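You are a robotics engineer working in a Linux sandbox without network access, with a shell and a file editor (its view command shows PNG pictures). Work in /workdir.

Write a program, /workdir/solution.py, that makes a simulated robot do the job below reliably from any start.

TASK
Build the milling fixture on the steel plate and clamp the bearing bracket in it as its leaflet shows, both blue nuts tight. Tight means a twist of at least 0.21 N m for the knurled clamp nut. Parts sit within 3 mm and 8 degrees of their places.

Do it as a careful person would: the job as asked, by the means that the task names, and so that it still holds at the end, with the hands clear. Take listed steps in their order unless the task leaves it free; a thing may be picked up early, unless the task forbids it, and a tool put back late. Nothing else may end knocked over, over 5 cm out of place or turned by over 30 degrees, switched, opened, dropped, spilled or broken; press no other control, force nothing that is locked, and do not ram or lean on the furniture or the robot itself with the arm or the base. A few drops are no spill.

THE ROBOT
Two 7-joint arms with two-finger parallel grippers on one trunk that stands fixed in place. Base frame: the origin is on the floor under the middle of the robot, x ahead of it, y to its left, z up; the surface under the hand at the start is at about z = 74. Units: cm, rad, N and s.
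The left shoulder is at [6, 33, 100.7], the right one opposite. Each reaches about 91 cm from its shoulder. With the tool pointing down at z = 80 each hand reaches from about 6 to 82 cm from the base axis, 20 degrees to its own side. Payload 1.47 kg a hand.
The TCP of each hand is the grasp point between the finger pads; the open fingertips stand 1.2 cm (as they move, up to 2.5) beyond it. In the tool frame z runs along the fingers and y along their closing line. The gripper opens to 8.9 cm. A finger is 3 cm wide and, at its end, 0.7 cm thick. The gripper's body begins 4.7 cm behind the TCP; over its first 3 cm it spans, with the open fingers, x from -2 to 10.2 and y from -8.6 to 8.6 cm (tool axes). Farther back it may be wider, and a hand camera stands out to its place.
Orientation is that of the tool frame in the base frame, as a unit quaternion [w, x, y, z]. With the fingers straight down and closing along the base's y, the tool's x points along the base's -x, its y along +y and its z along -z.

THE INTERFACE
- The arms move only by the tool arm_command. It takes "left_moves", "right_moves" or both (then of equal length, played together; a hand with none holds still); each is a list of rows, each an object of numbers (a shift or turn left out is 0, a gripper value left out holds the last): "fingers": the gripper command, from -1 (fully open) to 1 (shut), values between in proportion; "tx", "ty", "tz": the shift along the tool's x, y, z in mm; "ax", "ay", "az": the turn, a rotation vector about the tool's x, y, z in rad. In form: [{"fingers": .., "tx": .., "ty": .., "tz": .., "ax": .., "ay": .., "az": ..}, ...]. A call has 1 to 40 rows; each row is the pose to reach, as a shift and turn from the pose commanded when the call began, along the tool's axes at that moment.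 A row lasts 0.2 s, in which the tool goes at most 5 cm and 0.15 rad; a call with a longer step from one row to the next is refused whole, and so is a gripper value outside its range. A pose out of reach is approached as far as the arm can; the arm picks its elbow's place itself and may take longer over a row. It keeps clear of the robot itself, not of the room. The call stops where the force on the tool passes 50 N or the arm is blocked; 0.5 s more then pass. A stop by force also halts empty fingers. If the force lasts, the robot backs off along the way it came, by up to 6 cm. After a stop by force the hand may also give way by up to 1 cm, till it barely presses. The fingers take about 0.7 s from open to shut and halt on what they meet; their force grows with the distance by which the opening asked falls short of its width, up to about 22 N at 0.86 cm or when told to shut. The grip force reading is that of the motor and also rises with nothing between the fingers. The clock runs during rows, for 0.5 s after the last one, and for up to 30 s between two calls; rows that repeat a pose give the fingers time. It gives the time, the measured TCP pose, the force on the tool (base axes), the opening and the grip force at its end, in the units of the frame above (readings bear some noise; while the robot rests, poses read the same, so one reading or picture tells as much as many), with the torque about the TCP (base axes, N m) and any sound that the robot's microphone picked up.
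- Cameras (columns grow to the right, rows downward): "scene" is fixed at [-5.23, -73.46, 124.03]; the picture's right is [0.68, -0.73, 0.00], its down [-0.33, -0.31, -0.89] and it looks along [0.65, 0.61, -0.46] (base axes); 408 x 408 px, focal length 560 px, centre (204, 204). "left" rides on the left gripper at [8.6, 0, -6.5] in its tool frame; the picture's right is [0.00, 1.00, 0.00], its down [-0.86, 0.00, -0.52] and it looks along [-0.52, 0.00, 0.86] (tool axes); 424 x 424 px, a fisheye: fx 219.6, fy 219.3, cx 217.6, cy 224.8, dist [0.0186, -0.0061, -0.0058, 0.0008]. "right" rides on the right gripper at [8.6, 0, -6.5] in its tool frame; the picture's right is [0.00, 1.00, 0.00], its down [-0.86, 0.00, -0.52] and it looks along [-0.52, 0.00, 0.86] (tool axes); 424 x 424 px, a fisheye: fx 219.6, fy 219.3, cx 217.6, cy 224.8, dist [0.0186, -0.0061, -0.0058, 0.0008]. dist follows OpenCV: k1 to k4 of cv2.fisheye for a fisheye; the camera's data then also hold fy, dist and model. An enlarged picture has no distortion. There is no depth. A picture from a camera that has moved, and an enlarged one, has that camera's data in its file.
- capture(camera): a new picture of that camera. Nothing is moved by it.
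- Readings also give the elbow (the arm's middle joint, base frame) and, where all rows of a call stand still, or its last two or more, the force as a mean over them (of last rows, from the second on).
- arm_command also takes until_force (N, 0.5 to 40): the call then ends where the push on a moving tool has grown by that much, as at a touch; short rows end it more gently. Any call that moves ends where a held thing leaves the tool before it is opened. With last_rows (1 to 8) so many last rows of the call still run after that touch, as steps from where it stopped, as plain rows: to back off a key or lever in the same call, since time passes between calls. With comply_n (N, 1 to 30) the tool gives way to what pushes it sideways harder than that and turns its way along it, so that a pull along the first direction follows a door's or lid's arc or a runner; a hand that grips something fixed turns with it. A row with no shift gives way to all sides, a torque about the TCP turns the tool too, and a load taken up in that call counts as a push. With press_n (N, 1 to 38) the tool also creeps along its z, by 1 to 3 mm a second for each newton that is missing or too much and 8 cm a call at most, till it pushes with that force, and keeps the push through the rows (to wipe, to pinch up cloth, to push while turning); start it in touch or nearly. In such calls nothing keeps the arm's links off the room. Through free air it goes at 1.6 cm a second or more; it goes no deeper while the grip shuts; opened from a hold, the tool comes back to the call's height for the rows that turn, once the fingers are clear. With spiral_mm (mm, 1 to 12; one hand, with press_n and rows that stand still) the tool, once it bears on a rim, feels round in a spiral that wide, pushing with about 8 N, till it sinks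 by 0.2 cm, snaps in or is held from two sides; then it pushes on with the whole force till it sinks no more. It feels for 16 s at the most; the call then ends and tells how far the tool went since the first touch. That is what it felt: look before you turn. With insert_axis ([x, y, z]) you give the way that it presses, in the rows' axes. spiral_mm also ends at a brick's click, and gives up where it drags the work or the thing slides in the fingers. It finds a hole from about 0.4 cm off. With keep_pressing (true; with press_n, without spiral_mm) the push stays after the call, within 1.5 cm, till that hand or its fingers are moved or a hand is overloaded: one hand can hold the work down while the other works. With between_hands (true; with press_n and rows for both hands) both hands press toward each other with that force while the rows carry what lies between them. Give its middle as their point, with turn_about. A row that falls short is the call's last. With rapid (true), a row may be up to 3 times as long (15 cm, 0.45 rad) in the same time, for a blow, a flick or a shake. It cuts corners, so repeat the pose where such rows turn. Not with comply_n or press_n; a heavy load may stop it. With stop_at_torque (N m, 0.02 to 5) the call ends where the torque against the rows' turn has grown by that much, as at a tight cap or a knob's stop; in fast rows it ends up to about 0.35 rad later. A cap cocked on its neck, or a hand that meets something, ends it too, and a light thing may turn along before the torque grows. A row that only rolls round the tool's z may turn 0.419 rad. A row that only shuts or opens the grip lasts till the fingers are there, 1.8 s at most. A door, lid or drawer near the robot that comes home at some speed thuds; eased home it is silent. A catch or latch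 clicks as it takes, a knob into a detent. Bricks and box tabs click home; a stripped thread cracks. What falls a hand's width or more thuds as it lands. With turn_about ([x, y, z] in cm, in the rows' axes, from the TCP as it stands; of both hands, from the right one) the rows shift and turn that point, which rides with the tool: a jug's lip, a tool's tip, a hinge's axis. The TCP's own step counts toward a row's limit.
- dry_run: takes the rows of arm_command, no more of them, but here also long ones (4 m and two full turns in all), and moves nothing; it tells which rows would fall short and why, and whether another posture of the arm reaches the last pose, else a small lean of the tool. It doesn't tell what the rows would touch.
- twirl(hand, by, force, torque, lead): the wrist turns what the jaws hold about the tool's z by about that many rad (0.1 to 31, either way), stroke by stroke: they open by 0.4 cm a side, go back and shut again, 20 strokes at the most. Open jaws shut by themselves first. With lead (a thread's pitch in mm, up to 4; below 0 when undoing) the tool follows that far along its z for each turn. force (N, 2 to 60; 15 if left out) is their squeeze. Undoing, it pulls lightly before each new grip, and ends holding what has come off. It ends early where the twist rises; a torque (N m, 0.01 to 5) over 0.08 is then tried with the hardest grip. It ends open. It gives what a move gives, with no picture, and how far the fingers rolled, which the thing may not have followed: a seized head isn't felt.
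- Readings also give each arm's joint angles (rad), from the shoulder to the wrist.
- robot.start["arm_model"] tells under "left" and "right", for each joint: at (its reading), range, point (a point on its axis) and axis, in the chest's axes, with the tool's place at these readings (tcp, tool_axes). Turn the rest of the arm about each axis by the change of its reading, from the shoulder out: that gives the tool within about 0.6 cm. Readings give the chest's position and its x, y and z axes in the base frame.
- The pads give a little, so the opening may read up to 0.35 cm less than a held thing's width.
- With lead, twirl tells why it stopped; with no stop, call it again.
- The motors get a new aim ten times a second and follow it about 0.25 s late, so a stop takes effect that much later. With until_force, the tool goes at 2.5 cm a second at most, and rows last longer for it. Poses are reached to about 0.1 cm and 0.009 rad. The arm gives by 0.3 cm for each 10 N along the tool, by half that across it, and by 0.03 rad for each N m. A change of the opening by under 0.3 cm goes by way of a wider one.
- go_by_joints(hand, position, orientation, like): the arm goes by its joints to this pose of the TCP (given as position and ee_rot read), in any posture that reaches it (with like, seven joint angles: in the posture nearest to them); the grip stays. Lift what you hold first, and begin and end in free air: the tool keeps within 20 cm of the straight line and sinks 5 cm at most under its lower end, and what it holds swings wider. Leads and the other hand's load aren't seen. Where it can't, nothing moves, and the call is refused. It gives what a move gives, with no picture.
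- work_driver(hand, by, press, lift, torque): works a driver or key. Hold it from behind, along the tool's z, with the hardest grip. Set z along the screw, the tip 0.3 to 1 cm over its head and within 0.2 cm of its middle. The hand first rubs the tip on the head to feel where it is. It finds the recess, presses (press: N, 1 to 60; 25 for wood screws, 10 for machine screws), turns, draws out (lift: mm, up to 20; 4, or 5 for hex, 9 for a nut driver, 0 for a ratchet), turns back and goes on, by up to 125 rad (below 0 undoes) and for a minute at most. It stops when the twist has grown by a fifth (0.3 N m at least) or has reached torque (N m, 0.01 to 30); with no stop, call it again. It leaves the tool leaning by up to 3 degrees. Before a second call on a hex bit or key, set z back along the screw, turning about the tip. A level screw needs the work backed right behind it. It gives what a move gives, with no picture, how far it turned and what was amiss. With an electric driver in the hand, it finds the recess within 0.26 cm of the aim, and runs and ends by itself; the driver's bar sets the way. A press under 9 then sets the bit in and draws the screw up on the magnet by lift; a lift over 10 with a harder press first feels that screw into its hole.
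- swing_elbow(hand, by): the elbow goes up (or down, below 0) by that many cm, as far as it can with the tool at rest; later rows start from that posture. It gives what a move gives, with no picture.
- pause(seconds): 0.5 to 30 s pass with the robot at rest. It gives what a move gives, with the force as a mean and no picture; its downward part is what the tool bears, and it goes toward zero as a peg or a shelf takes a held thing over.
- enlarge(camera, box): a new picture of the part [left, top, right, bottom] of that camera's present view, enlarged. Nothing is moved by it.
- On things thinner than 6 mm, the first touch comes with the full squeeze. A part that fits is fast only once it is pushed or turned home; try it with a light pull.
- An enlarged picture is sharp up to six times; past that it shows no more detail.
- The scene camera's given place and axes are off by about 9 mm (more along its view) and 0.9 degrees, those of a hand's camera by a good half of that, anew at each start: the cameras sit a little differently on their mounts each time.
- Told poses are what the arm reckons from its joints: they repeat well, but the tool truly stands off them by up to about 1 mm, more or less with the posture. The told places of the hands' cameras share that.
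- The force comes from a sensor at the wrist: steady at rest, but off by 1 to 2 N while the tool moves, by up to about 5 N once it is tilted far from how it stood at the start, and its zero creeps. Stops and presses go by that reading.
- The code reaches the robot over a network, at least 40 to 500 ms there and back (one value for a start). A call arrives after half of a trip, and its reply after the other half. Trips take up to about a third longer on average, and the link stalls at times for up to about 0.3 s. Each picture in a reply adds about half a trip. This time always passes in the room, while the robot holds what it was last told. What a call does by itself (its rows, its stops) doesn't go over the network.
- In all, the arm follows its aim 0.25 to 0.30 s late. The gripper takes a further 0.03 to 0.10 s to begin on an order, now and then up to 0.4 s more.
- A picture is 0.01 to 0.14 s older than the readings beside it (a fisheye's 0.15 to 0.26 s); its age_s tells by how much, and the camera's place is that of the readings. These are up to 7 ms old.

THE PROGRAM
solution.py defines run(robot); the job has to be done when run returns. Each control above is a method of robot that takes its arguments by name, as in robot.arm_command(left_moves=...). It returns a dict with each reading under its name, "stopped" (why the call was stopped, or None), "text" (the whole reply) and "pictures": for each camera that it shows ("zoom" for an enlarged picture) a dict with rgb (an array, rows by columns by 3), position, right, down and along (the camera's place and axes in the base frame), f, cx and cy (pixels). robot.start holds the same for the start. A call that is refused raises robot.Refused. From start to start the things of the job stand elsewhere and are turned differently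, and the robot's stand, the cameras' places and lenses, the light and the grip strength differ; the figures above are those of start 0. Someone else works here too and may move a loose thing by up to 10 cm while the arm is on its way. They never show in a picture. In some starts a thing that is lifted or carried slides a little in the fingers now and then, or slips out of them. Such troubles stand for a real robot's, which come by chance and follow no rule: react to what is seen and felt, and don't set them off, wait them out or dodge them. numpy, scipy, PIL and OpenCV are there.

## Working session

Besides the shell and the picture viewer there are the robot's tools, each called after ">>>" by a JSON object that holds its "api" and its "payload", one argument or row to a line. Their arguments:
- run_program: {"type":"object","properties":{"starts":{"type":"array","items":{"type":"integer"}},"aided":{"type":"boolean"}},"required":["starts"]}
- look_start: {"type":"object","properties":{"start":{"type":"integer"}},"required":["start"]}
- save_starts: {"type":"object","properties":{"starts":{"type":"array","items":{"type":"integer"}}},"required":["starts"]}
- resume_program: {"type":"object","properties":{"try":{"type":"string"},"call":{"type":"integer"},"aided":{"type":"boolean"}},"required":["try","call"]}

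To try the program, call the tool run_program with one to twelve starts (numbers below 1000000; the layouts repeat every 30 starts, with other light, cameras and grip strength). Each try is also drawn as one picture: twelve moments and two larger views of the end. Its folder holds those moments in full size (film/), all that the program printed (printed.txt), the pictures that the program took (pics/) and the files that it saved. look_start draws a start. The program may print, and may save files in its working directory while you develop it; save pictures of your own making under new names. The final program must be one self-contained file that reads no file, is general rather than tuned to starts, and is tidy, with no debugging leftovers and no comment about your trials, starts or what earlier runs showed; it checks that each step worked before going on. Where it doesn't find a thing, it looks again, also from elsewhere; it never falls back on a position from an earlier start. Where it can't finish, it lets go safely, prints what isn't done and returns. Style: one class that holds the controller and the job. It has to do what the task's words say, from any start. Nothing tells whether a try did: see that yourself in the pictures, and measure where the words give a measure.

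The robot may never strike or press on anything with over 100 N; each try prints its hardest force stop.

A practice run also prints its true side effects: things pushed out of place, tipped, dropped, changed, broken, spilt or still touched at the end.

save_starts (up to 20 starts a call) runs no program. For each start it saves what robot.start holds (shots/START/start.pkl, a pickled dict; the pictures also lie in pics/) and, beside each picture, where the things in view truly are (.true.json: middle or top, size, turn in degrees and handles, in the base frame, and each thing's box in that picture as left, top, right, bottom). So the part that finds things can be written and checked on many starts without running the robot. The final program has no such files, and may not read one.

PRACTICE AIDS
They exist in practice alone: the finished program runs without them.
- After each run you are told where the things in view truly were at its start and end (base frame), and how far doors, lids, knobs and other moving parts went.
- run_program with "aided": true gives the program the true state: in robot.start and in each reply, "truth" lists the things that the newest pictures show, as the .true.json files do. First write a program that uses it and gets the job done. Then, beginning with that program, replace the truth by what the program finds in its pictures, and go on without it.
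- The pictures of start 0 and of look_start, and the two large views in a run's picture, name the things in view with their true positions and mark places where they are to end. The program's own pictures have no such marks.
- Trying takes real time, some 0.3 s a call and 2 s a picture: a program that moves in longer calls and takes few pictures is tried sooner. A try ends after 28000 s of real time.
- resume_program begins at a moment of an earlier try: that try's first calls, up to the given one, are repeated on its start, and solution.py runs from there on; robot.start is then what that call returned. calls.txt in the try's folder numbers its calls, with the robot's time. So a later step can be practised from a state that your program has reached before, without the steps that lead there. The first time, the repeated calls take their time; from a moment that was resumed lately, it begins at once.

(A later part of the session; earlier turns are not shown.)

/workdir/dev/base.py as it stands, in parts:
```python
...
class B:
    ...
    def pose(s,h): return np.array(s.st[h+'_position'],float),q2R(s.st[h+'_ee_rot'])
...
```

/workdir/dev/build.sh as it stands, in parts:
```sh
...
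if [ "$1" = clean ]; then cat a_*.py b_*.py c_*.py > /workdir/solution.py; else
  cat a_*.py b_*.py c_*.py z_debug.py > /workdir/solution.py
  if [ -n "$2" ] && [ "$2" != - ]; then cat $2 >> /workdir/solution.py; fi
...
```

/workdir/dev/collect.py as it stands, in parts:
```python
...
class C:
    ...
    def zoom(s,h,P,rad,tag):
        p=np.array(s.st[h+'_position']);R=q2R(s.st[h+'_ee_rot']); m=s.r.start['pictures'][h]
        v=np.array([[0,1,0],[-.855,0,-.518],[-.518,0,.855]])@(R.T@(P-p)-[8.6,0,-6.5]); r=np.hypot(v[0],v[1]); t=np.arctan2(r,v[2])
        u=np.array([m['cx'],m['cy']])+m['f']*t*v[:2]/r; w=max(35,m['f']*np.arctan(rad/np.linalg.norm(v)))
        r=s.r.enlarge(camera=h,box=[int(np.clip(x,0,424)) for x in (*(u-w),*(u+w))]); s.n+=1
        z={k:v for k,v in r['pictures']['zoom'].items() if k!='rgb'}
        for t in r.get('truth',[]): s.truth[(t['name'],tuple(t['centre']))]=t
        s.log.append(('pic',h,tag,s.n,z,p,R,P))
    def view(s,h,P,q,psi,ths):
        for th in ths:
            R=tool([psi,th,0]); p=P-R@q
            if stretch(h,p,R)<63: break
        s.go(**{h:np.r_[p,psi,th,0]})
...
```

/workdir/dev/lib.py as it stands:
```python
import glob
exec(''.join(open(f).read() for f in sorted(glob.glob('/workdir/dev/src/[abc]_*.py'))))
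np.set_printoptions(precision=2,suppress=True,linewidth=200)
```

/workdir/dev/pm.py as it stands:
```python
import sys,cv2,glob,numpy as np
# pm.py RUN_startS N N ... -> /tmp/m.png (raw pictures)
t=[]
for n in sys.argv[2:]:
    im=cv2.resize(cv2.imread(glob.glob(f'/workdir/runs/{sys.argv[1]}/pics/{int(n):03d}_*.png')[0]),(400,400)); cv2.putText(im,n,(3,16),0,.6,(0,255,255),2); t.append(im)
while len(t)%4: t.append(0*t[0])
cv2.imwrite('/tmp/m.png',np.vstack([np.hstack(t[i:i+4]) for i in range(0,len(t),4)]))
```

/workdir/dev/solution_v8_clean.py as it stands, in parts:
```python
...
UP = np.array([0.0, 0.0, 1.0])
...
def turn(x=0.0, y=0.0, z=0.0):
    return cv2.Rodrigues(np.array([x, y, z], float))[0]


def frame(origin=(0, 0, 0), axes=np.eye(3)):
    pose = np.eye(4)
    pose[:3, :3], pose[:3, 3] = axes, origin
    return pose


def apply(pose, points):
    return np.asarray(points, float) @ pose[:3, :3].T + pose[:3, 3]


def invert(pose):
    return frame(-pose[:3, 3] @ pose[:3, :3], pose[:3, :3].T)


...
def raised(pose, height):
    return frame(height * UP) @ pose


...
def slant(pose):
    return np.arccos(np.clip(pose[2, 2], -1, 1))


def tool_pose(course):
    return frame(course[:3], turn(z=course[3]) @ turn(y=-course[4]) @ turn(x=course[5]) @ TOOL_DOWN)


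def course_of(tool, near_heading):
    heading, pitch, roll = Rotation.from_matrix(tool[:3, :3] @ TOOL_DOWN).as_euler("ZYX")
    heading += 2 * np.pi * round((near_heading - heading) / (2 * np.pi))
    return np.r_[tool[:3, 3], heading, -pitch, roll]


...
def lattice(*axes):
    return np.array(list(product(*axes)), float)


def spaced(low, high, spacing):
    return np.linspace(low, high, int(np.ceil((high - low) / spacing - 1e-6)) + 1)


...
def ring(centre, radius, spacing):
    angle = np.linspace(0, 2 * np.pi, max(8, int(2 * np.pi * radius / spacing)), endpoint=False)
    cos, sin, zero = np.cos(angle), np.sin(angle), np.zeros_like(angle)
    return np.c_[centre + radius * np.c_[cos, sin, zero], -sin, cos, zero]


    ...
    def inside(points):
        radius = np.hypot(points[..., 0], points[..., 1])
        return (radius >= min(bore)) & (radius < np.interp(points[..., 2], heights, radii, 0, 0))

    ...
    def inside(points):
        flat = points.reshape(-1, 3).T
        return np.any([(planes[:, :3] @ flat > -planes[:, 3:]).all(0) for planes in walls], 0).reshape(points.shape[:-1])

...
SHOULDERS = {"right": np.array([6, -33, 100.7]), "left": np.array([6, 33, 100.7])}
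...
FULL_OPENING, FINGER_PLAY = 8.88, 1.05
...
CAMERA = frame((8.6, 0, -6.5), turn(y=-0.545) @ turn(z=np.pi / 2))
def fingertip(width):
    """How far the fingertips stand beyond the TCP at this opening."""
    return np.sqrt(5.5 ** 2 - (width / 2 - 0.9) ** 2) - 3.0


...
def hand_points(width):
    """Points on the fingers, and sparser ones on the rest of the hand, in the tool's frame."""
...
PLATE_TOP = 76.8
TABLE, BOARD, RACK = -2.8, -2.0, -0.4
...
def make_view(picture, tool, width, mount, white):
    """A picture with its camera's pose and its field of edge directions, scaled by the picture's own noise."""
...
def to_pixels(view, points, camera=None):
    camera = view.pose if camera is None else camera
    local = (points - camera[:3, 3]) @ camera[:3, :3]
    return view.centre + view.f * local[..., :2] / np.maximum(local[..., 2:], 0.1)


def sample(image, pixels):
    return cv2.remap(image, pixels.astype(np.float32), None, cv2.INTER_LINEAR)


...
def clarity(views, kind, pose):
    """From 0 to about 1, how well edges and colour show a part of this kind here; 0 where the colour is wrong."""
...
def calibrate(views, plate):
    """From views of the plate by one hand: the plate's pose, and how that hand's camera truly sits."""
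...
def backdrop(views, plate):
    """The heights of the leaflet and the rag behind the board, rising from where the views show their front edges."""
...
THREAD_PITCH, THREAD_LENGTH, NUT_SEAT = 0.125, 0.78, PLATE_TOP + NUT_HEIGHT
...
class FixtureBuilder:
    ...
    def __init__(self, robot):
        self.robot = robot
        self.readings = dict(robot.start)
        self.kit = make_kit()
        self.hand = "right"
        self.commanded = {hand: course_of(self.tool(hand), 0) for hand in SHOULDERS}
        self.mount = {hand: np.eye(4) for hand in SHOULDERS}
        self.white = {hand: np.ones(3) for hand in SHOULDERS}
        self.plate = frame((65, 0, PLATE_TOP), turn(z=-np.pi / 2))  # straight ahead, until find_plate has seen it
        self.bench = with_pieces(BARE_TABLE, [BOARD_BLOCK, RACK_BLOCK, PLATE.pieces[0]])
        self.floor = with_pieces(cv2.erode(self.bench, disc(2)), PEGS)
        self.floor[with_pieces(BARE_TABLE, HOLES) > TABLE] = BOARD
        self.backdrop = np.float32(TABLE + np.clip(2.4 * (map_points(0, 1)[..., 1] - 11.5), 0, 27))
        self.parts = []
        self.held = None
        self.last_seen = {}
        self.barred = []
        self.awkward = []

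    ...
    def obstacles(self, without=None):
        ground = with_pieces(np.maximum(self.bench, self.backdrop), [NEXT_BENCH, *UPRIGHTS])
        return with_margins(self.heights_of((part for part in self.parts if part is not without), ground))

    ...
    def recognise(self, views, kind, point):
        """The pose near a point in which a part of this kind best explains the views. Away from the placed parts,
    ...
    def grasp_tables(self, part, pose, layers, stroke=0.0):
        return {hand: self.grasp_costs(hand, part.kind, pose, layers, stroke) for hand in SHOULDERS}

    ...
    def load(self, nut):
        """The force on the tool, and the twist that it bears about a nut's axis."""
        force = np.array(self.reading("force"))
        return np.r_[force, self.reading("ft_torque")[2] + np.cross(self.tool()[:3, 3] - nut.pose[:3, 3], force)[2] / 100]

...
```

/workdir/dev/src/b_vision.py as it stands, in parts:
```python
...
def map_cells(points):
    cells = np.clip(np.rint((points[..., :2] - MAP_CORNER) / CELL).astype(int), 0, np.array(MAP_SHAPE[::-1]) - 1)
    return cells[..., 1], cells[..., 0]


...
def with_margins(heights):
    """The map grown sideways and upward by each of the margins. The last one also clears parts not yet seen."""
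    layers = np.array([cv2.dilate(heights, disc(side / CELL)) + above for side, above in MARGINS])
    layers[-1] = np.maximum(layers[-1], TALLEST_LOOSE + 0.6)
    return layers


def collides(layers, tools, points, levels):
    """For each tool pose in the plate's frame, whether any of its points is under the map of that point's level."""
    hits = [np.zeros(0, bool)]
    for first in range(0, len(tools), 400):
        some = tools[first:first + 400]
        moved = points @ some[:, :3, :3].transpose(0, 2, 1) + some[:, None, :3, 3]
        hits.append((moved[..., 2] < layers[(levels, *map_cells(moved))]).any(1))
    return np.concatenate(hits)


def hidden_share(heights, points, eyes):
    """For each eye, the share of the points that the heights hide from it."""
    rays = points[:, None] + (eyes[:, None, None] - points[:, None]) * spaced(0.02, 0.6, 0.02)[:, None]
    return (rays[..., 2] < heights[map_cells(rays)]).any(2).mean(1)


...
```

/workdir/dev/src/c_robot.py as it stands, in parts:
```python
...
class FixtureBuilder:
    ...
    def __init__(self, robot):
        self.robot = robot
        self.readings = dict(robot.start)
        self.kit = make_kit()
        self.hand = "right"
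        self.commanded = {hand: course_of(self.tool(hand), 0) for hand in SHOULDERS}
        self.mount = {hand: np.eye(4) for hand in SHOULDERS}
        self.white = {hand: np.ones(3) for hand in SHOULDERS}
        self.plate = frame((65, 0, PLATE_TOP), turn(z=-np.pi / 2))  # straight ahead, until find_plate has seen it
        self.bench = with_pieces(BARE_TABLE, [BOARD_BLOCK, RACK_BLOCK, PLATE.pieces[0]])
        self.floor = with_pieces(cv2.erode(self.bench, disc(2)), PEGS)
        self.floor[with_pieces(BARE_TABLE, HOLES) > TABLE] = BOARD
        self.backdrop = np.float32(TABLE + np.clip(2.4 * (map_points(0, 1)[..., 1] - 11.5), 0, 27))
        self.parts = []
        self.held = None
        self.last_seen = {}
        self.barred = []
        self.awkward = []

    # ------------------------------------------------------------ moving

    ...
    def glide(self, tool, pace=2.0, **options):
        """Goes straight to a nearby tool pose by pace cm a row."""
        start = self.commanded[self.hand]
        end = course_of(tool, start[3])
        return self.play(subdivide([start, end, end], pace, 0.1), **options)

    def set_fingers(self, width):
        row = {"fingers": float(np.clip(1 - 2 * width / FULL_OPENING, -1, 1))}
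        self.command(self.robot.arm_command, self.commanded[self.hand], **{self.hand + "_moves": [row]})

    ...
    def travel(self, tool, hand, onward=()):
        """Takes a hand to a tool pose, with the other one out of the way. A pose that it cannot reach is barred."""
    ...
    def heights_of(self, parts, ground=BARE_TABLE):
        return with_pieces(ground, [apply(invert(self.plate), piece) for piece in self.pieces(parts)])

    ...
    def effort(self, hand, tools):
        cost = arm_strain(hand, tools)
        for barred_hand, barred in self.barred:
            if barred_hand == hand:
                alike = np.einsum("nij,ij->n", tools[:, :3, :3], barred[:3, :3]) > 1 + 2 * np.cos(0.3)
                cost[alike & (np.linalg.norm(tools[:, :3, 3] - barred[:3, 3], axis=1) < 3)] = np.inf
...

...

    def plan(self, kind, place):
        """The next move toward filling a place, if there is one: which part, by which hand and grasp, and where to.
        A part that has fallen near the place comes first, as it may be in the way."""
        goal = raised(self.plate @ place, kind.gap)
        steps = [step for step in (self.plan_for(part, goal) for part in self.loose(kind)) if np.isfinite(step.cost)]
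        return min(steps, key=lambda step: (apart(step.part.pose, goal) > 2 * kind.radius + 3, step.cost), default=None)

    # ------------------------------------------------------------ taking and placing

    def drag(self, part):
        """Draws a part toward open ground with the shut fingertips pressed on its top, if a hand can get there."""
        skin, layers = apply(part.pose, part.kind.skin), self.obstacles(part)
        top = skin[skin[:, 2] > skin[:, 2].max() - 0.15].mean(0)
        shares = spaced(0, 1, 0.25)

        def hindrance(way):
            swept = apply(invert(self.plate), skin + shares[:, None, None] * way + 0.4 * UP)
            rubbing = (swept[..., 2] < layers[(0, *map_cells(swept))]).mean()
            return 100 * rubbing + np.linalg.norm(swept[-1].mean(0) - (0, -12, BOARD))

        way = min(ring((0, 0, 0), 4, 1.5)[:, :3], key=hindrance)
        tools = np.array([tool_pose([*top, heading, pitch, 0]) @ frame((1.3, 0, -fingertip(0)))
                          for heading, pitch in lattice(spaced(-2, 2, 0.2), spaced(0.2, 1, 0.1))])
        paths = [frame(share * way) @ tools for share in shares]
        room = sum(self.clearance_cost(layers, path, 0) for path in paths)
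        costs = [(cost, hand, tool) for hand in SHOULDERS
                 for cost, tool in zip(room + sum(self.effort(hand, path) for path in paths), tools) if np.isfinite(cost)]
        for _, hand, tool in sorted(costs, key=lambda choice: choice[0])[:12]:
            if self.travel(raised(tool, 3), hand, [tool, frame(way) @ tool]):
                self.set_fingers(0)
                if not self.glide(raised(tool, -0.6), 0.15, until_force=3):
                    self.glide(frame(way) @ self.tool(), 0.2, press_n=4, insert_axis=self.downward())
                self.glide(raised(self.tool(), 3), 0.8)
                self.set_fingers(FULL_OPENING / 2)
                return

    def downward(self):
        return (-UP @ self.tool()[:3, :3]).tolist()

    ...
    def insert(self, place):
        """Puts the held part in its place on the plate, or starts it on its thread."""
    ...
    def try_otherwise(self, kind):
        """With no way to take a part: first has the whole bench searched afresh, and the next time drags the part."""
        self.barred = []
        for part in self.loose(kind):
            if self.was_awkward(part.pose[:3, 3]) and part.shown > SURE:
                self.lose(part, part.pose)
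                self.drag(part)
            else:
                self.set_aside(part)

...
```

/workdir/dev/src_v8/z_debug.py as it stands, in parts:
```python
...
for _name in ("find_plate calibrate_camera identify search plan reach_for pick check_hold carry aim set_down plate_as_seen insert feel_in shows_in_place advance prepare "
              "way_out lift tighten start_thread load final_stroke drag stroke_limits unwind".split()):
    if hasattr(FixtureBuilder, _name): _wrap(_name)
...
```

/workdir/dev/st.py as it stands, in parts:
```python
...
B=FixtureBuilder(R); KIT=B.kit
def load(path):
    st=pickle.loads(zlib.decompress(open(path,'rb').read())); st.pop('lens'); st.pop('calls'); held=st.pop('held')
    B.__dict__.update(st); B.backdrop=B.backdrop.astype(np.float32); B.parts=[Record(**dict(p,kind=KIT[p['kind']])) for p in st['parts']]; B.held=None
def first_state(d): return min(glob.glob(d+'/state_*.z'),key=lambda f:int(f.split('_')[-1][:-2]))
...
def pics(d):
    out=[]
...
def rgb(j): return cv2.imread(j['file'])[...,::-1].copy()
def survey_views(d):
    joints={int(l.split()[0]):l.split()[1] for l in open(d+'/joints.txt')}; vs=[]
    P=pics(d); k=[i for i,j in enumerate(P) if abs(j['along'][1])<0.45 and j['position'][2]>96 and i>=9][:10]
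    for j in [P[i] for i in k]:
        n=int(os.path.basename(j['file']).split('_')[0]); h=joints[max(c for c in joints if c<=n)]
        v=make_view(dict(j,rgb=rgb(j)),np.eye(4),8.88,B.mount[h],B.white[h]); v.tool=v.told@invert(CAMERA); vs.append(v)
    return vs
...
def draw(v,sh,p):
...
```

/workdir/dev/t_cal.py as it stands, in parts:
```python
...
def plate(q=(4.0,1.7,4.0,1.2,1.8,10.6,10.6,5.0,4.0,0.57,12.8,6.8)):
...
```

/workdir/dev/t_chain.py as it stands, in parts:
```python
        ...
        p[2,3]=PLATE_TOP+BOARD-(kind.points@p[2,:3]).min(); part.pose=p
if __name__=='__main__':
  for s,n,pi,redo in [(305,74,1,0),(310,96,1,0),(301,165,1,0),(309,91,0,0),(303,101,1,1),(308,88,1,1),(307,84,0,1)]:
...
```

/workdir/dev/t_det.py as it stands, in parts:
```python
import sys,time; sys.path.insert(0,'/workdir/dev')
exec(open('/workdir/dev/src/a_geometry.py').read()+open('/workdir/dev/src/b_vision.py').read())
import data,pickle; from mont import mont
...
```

View /tmp/m.png

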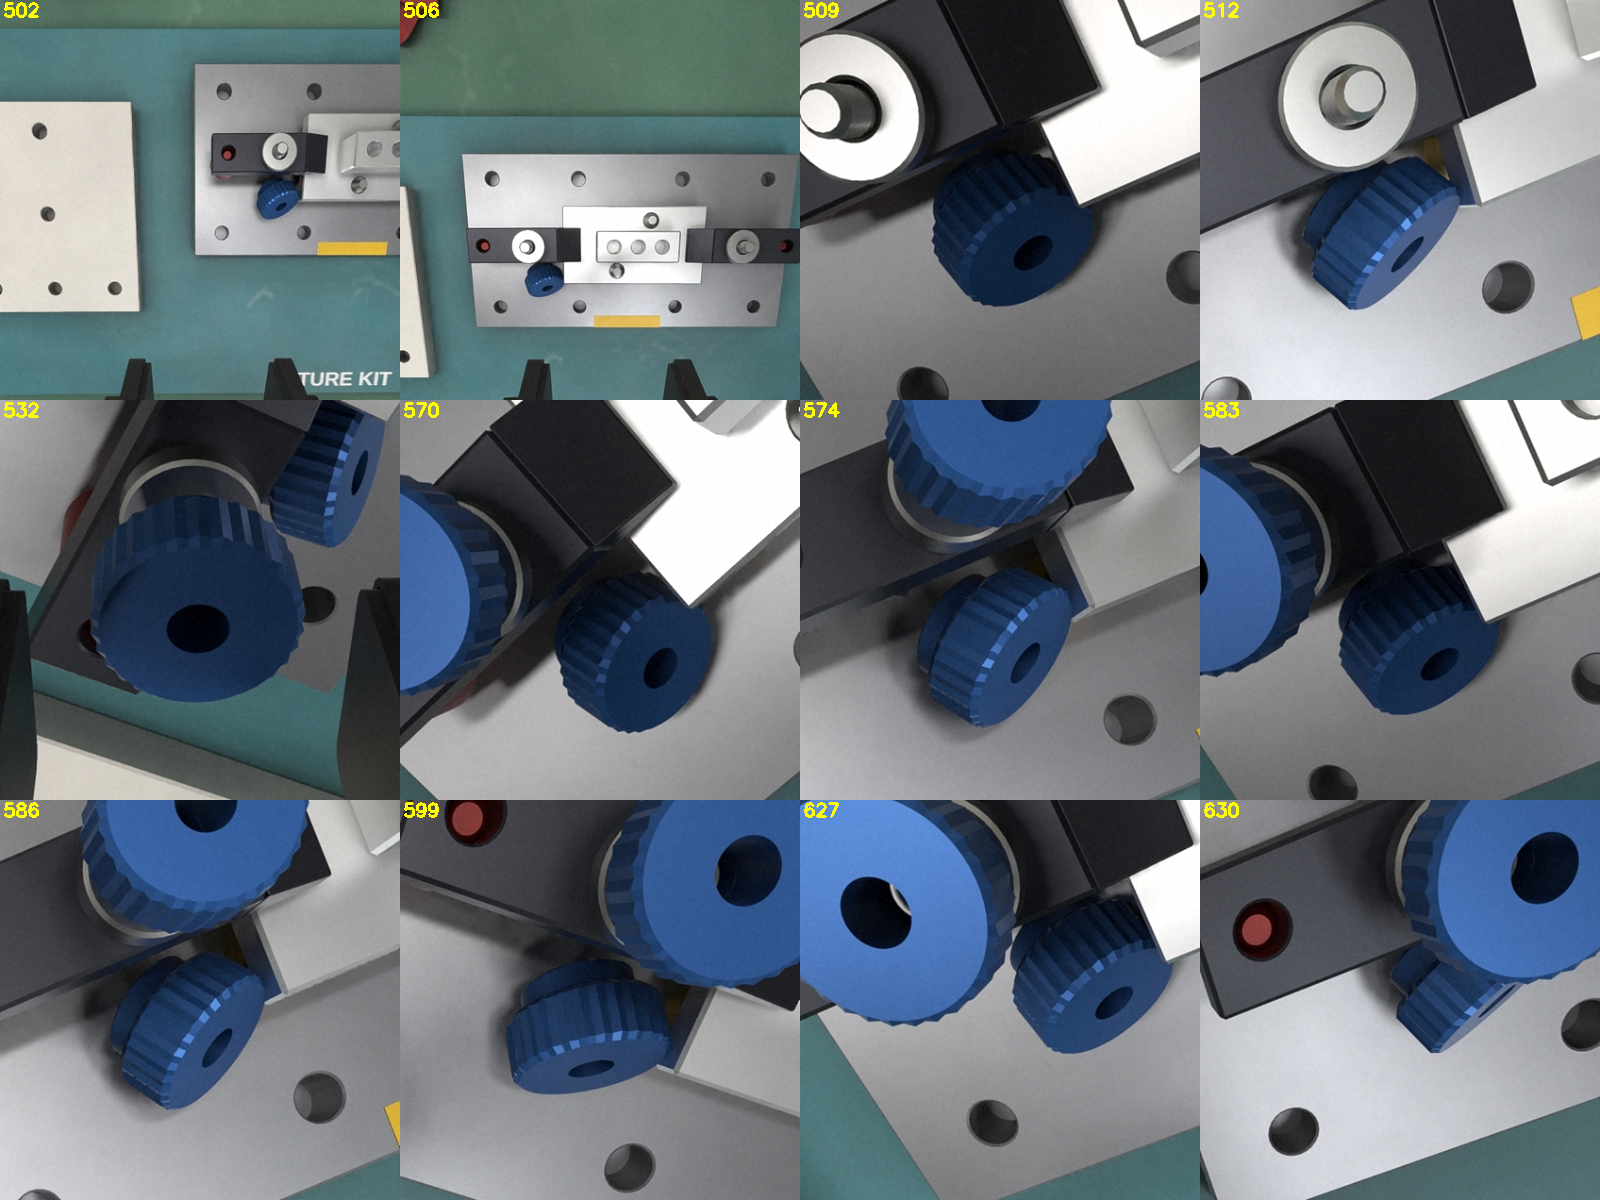

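```bash
cd /workdir/dev; cat > mkstate.py <<'E'
# rebuilds a debug state from the pictures of a clean run: mkstate.py RUN_startS
from st import *
def views_of(js,h,B):
    vs=[]
    for j in js:
        v=make_view(dict(j,rgb=rgb(j)),np.eye(4),8.88,B.mount[h],B.white[h]); v.tool=v.told@invert(CAMERA); vs.append(v)
    return vs
def rebuild(d,plate_xy):
    P=pics(d); B.__init__(R); B.plate=frame((*plate_xy,PLATE_TOP),turn(z=-np.pi/2))
    for h,js in (('left',P[1:5]),('right',P[5:9])):
        vs=views_of(js,h,B); B.plate,B.mount[h]=calibrate(vs,B.plate)
        steel = apply(B.plate, lattice(range(-11, 12, 2), (-3, 3), [0]))[None]
        colours = np.vstack([sample(view.rgb, to_pixels(view, steel))[0] for view in vs]) + 1
        B.white[h] = B.white[h] * np.median(colours / colours[:, 1:2], 0)
    vs=[views_of([j],'left' if j['position'][1]>8 else 'right',B)[0] for j in P[9:19]]
    B.backdrop=backdrop(vs,B.plate); return P
def place_all(names):
    B.parts=[]
    for k in KIT:
        for p in k.places[:names.get(k.name.split()[-1],0)]:
            B.parts.append(Record(kind=k,pose=raised(B.plate@p,THREAD_LENGTH if k.stroke else 0),shown=.8,placed=True,twist=0.))
def save(path,calls,readings=None):
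    st={k:v for k,v in B.__dict__.items() if k not in ("robot","kit","parts","readings","held","bench","floor","prepare")}
    st['parts']=[dict(p.__dict__,kind=[k.name for k in KIT].index(p.kind.name)) for p in B.parts]; st['held']=None; st['calls']=calls
    st['readings']=readings or {k:v for k,v in B.readings.items() if k not in('pictures','text','truth')}
    st['backdrop']=st['backdrop'].astype(np.float16); st['lens']={h:dict(p,rgb=p['rgb'][:,:1]) for h,p in B.robot.start['pictures'].items()}
    open(path,'wb').write(zlib.compress(pickle.dumps(st)))
if __name__=='__main__':
    d='/workdir/runs/023_start395'; P=rebuild(d,(67,2)); print(B.plate[:3,3],B.mount['left'][:3,3],B.mount['right'][:3,3])
    place_all(dict(pad=3,pin=2,post=2,bracket=1,strap=2,washer=2,nut=1))
    N={int(os.path.basename(j['file']).split('_')[0]):j for j in P}
    vs=views_of([N[583],N[586]],'left',B); k=KIT[-1]; p=B.recognise(vs,k,np.array([64.5,8.7,77.8]))
    print(p[:3,3],p[:3,2],np.degrees(slant(p)),clarity(vs,k,p))
    B.parts.append(Record(kind=k,pose=p,shown=.7,placed=False,twist=0.)); B.hand='left'; save('/workdir/dev/s395.z',0)
    cv2.imwrite('/tmp/m.png',np.hstack([draw(v,k.shape,p) for v in vs]))
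    t=B.grasp_tables(B.parts[-1],p,B.obstacles(B.parts[-1])); print({h:np.isfinite(t[h].costs).sum() for h in t})
E
python3 mkstate.py; sed -n '420,440p;476,490p' ../runs/023_start395/calls.txt | tr '\n' ';'; cat ../runs/023_start395/pics/583_zoom.json
```

```text
[67.02  2.07 76.8 ] [-0.62  0.11 -0.04] [-0.25  0.36 -0.09]
[64.75  8.59 78.15] [-0.79 -0.36  0.5 ] 59.92242941848614 0.7352449819656544
{'right': np.int64(0), 'left': np.int64(0)}
420 745.3 s arm_command;421 745.4 s enlarge;422 747.4 s dry_run;423 750.5 s arm_command;424 751.3 s arm_command;425 751.5 s enlarge;426 752.8 s arm_command;427 755.1 s arm_command;428 756.4 s arm_command;429 758.5 s arm_command;430 758.8 s dry_run;431 761.3 s arm_command;432 761.4 s enlarge;433 762.2 s enlarge;434 763.7 s arm_command;435 767.8 s arm_command;436 768.9 s arm_command;437 770.4 s arm_command;438 770.5 s enlarge;439 776.3 s dry_run;440 780.6 s arm_command;476 858.2 s arm_command;477 860.0 s arm_command;478 863.3 s arm_command;479 866.0 s arm_command;480 867.1 s arm_command;481 868.6 s arm_command;482 868.7 s enlarge;483 898.9 s dry_run;484 903.0 s arm_command;485 903.2 s dry_run;486 905.9 s arm_command;487 906.0 s enlarge;488 906.4 s dry_run;489 909.1 s arm_command;490 909.2 s enlarge;{"position": [66.3, 1.93, 95.8], "right": [-0.3805, -0.9247, 0.0045], "down": [-0.8349, 0.3456, 0.4283], "along": [-0.3976, 0.1593, -0.9036], "f": 954.5, "cx": 500.3, "cy": 462.1, "age_s": 0.22}
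```

```bash
cd /workdir; python3 - <<'E'
import glob,json,os
o=[]
for f in sorted(glob.glob('runs/023_start401/pics/*zoom.json'),key=lambda f:int(os.path.basename(f).split('_')[0])):
    n=int(os.path.basename(f).split('_')[0])
    if 330<n<760:
        j=json.load(open(f)); o.append('%d:%d,%d,%d/f%d'%(n,*j['position'],j['f']))
print(' '.join(o))
E
```

```text
339:41,-20,79/f763 346:68,-7,92/f685 347:68,-7,92/f98 353:68,-7,94/f903 357:85,7,88/f814 365:54,-25,88/f638 375:60,-24,93/f776 378:58,-13,93/f803 383:54,-20,90/f873 390:55,-15,79/f710 391:55,-15,79/f98 396:55,-15,81/f760 401:57,10,90/f914 411:61,7,104/f346 414:67,-2,104/f346 417:72,4,93/f779 420:66,13,93/f789 425:56,3,90/f914 432:68,9,89/f663 433:68,9,89/f141 438:68,9,91/f903 442:56,-47,104/f346 445:78,-47,104/f346 448:78,-31,104/f348 451:56,-31,104/f346 454:56,-15,104/f346 457:78,-15,104/f346 460:77,0,104/f348 463:55,0,104/f344 470:55,16,104/f343 473:77,16,104/f346 477:81,2,93/f761 480:84,12,93/f778 483:83,0,93/f771 486:87,10,93/f774 489:82,10,93/f775 492:84,21,93/f768 495:83,11,94/f772 498:85,22,94/f768 502:85,1,93/f763 505:88,11,93/f778 508:88,18,93/f773 511:89,29,93/f765 514:81,4,93/f764 517:85,15,93/f774 520:90,19,93/f775 523:91,30,93/f778 526:67,-1,93/f771 530:71,8,93/f769 548:59,11,104/f343 551:65,1,104/f343 554:67,-1,93/f757 557:71,8,93/f774 574:59,11,104/f346 577:65,1,104/f341 580:81,4,93/f771 583:84,15,93/f768 586:83,4,93/f771 590:86,14,93/f773 593:81,7,93/f773 596:84,18,93/f774 599:67,-1,93/f772 602:71,8,93/f778 606:63,0,89/f797 613:60,6,85/f601 621:55,-7,93/f764 624:61,1,93/f767 632:52,2,91/f843 639:72,-29,83/f700 640:72,-29,83/f160 645:72,-30,85/f877 650:56,-14,87/f352 657:75,-8,90/f236 658:75,-8,90/f163 663:75,-7,91/f353 667:73,-47,86/f493 674:67,8,91/f390 675:67,8,91/f208 680:66,8,90/f482 685:70,-35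,86/f494 692:67,-7,91/f384 693:67,-7,91/f98 698:67,-7,90/f477 702:68,-31,86/f1179 709:74,4,91/f973 710:74,4,91/f144 715:74,4,91/f1176 719:68,-26,86/f1179 727:75,-13,91/f962 728:75,-13,91/f98 733:75,-13,91/f1162 737:71,-35,86/f963 745:69,7,91/f778 746:69,7,91/f205 753:75,-2,93/f973 759:61,-37,86/f967
```

```bash
cd /workdir; python3 dev/pm.py 023_start401 411 414 460 526 530 548 554 577 602 606 621 632; awk '$1>=485 && $1<=560 {printf "%s:%s:%s ", $1,$2,substr($4,1,3)}' runs/023_start401/calls.txt
```

```text
485:971.5:arm 486:973.2:arm 487:974.5:arm 488:974.8:dry 489:979.5:arm 490:980.6:arm 491:981.7:arm 492:982.0:dry 493:985.8:arm 494:986.9:arm 495:987.1:enl 496:987.5:dry 497:989.8:arm 498:990.0:enl 499:990.7:dry 500:993.1:arm 501:993.3:enl 502:993.8:dry 503:996.0:arm 504:996.2:enl 505:1026.4:dry 506:1030.3:arm 507:1030.6:dry 508:1035.5:arm 509:1036.6:arm 510:1037.6:arm 511:1038.9:arm 512:1044.4:arm 513:1049.3:arm 514:1051.0:arm 515:1052.3:arm 516:1052.6:dry 517:1057.3:arm 518:1057.6:dry 519:1061.5:arm 520:1061.6:enl 521:1062.1:dry 522:1064.4:arm 523:1064.5:enl 524:1065.1:dry 525:1067.8:arm 526:1068.0:enl 527:1068.5:dry 528:1070.7:arm 529:1070.9:enl 530:1075.8:dry 531:1078.1:arm 532:1078.3:enl 533:1078.7:dry 534:1081.0:arm 535:1081.2:enl 536:1085.8:dry 537:1088.1:arm 538:1088.2:enl 539:1088.7:dry 540:1091.0:arm 541:1091.2:enl 542:1095.7:dry 543:1098.5:arm 544:1098.7:enl 545:1099.1:dry 546:1101.4:arm 547:1101.6:enl 548:1117.7:dry 549:1121.4:arm 550:1122.5:arm 551:1122.7:enl 552:1124.0:arm 553:1126.5:arm 554:1128.1:arm 555:1130.2:arm 556:1130.5:dry 557:1136.4:arm 558:1136.5:enl 559:1138.3:arm 560:1141.3:arm 
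```

View /tmp/m.png

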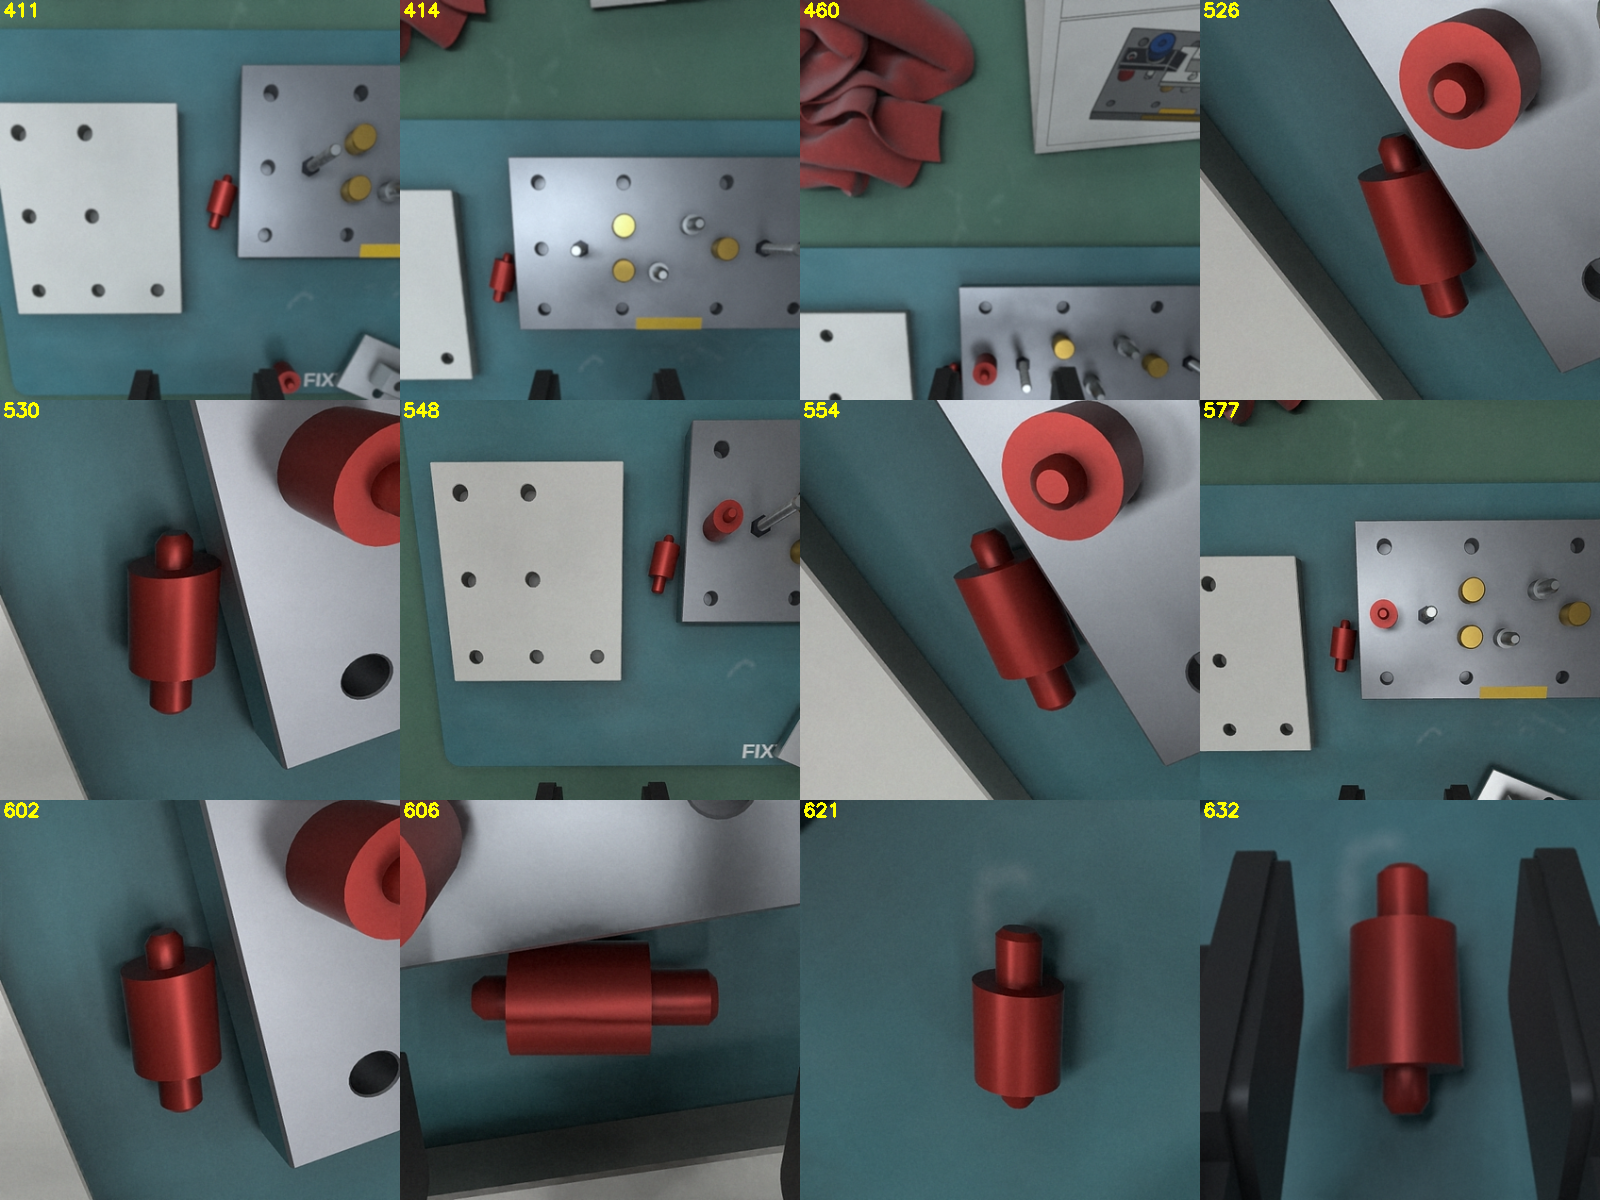

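```bash
cd /workdir/dev; python3 - <<'E'
def sub(p,a,b):
    p='src/'+p; s=open(p).read(); assert s.count(a)==1,(a,s.count(a)); open(p,'w').write(s.replace(a,b))
s=open('src/b_vision.py').read()
old=s[s.index('def collides('):s.index('def hidden_share(')]
sub('b_vision.py',old,'''def headroom(layers, tools, points, levels):
    """For each tool pose in the plate's frame, the least height of any of its points over the map of that point's level."""
    gaps = [np.zeros(0)]
    for first in range(0, len(tools), 400):
        some = tools[first:first + 400]
        moved = points @ some[:, :3, :3].transpose(0, 2, 1) + some[:, None, :3, 3]
        gaps.append((moved[..., 2] - layers[(levels, *map_cells(moved))]).min(1))
    return np.concatenate(gaps)


def collides(layers, tools, points, levels):
    return headroom(layers, tools, points, levels) < 0


''')
s=open('src/c_robot.py').read()
old=s[s.index('    def drag(self, part):'):s.index('    def downward(self):')]
sub('c_robot.py',old,'''    def shove(self, part):
        """Moves a part toward open ground with the shut fingertips: from behind it, or pressed on it if they land on it."""
        layers = self.obstacles(part)
        choices = [(hindrance + cost, hand, tool, way) for hindrance, way in self.ways_to_open_ground(part, layers)
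                   for cost, hand, tool in self.shoving_poses(part, way, layers)]
        for _, hand, tool, way in sorted(choices, key=lambda choice: choice[0])[:40]:
            if np.isfinite(self.effort(hand, tool[None])[0]) and self.travel(raised(tool, 9), hand, [tool, frame(way) @ tool]):
                self.shoved.append(way)
                self.set_fingers(0)
                if self.glide(tool, 0.3, until_force=4):
                    self.glide(frame(way) @ tool, 0.25, until_force=8)
                else:
                    self.glide(frame(way) @ self.tool(), 0.2, press_n=4, insert_axis=self.downward())
                self.glide(raised(self.tool(), 9), 0.8)
                self.set_fingers(FULL_OPENING / 2)
                return

''')
sub('c_robot.py','''    # ------------------------------------------------------------ taking and placing
''','''    def ways_to_open_ground(self, part, layers):
        """The likeliest level shifts that bring a part into the open, each with its cost. One just tried costs more."""
        skin, shares = apply(part.pose, part.kind.skin), spaced(0, 0.8, 0.2)

        def hindrance(way):
            swept = apply(invert(self.plate), skin + shares[:, None, None] * way + 0.4 * UP)
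            rubbing = (swept[..., 2] < layers[(0, *map_cells(swept))]).mean()
            tried = sum(np.linalg.norm(way - other) < 2.5 for other in self.shoved[-3:])
            return 60 * rubbing + 0.5 * np.linalg.norm(swept[-1].mean(0) - (0, -12, BOARD)) + tried

        ways = ring((0, 0, 0), 5, 1.9)[:, :3] @ self.plate[:3, :3].T
        return sorted(((hindrance(way), way) for way in ways), key=lambda choice: choice[0])[:8]

    def shoving_poses(self, part, way, layers):
        """Poses (cost, hand, tool) from which the shut fingers meet a part when they go that way as low as they can."""
        kind, along = part.kind, way / np.linalg.norm(way)
        offsets = lattice(spaced(0, kind.radius + 2.2, 0.6), spaced(-1.6, 1.6, 0.8), [0.3]) @ [-along, np.cross(UP, along), -UP]
        tools = np.array([tool_pose([*part.pose[:3, 3] + offset, heading, pitch, 0]) @ frame((0, 0, -fingertip(0)))
                          for offset, heading, pitch in product(offsets, spaced(-2.4, 2.4, 0.3), spaced(-0.5, 1, 0.25))])
        tools = tools[np.any([np.isfinite(self.effort(hand, tools)) for hand in SHOULDERS], 0)]
        fingers, body = hand_points(0)
        points, levels = np.vstack([fingers, body]), np.repeat([0, 1], [len(fingers), len(body)])
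        shifts = [frame(share * way) for share in spaced(0, 1, 0.125)]
        tools[:, 2, 3] -= np.min([headroom(layers, invert(self.plate) @ shift @ tools, points, levels) for shift in shifts], 0).clip(None, 0)
        tips = np.insert(fingers[fingers[:, 2] > fingertip(0) - 1.2], 3, 1, 1).T
        bite = sum(kind.shape.inside((invert(part.pose) @ raised(shift, 0.15) @ tools @ tips)[:, :3].transpose(0, 2, 1)).sum(1)
                   for shift in shifts)
        tools, bite = tools[bite > 0], bite[bite > 0]
        lands_on_it = collides(with_margins(self.heights_of([part])), invert(self.plate) @ tools, points, 0)
        costs = {hand: self.effort(hand, tools) + self.effort(hand, shifts[-1] @ tools) + 12 / np.sqrt(bite) + 12 * lands_on_it
                 for hand in SHOULDERS}
        return [(cost, hand, tool) for hand in SHOULDERS for cost, tool in zip(costs[hand], tools) if np.isfinite(cost)]

    # ------------------------------------------------------------ taking and placing
''')
sub('c_robot.py','        self.awkward = []\n','        self.awkward = []\n        self.shoved = []\n')
sub('c_robot.py','self.drag(part)','self.shove(part)')
sub('c_robot.py','and the next time drags the part','and the next time shoves the part')
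sub('z_debug.py','final_stroke drag stroke','final_stroke shove stroke')
E
cat > t_shove.py <<'E'
from st import *
def plan(part,show=3):
    layers=B.obstacles(part); t=time.time(); ch=[]
    for h,way in B.ways_to_open_ground(part,layers):
        r=B.shoving_poses(part,way,layers); 
        if r:
            c,hand,tool=min(r,key=lambda x:x[0]); ch.append((h+c,h,c,hand,tool,way,len(r)))
    ch.sort(key=lambda x:x[0])
    for tot,h,c,hand,tool,way,n in ch[:show]:
        print('  tot %.1f hind %.1f cost %.1f'%(tot,h,c),hand,'tip uv',apply(invert(B.plate)@tool,(0,0,fingertip(0))),'hp',course_of(tool,0)[3:5],'way',way@B.plate[:3,:3],n)
    if show: print('  t %.1f'%(time.time()-t))
    return ch
if __name__=='__main__':
    load('s395.z'); B.shoved=[]; part=B.parts[-1]; print(apply(invert(B.plate),part.pose[:3,3])); plan(part,8)
E
python3 t_shove.py
```

```text
[-6.51 -2.3   1.35]
  tot 16.3 hind 11.4 cost 4.9 left tip uv [-3.86 -2.93  2.42] hp [ 0. -0.] way [-4.62 -1.91  0.  ] 275
  tot 21.5 hind 19.1 cost 2.4 left tip uv [-2.65 -3.1   2.3 ] hp [0.   0.25] way [-5.  0.  0.] 902
  tot 22.1 hind 19.8 cost 2.2 left tip uv [-9.66 -2.72  1.05] hp [0.  0.5] way [ 4.62 -1.91  0.  ] 621
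  tot 23.6 hind 9.4 cost 14.2 left tip uv [-7.99 -2.91  1.05] hp [-0.3  0.5] way [ 1.91 -4.62  0.  ] 55
  tot 24.6 hind 9.0 cost 15.6 left tip uv [-5.77 -2.61  2.08] hp [-0.9   0.75] way [-1.91 -4.62  0.  ] 54
  tot 25.0 hind 11.7 cost 13.3 left tip uv [-7.64 -3.43  1.05] hp [ 0. -0.] way [ 3.54 -3.54  0.  ] 249
  tot 25.4 hind 9.8 cost 15.6 left tip uv [-5.94 -2.86  2.42] hp [-1.8 -0. ] way [-3.54 -3.54  0.  ] 116
  tot 26.2 hind 8.9 cost 17.3 right tip uv [-8.11 -2.3   1.2 ] hp [-0.3  1. ] way [-0. -5.  0.] 20
  t 13.8
```

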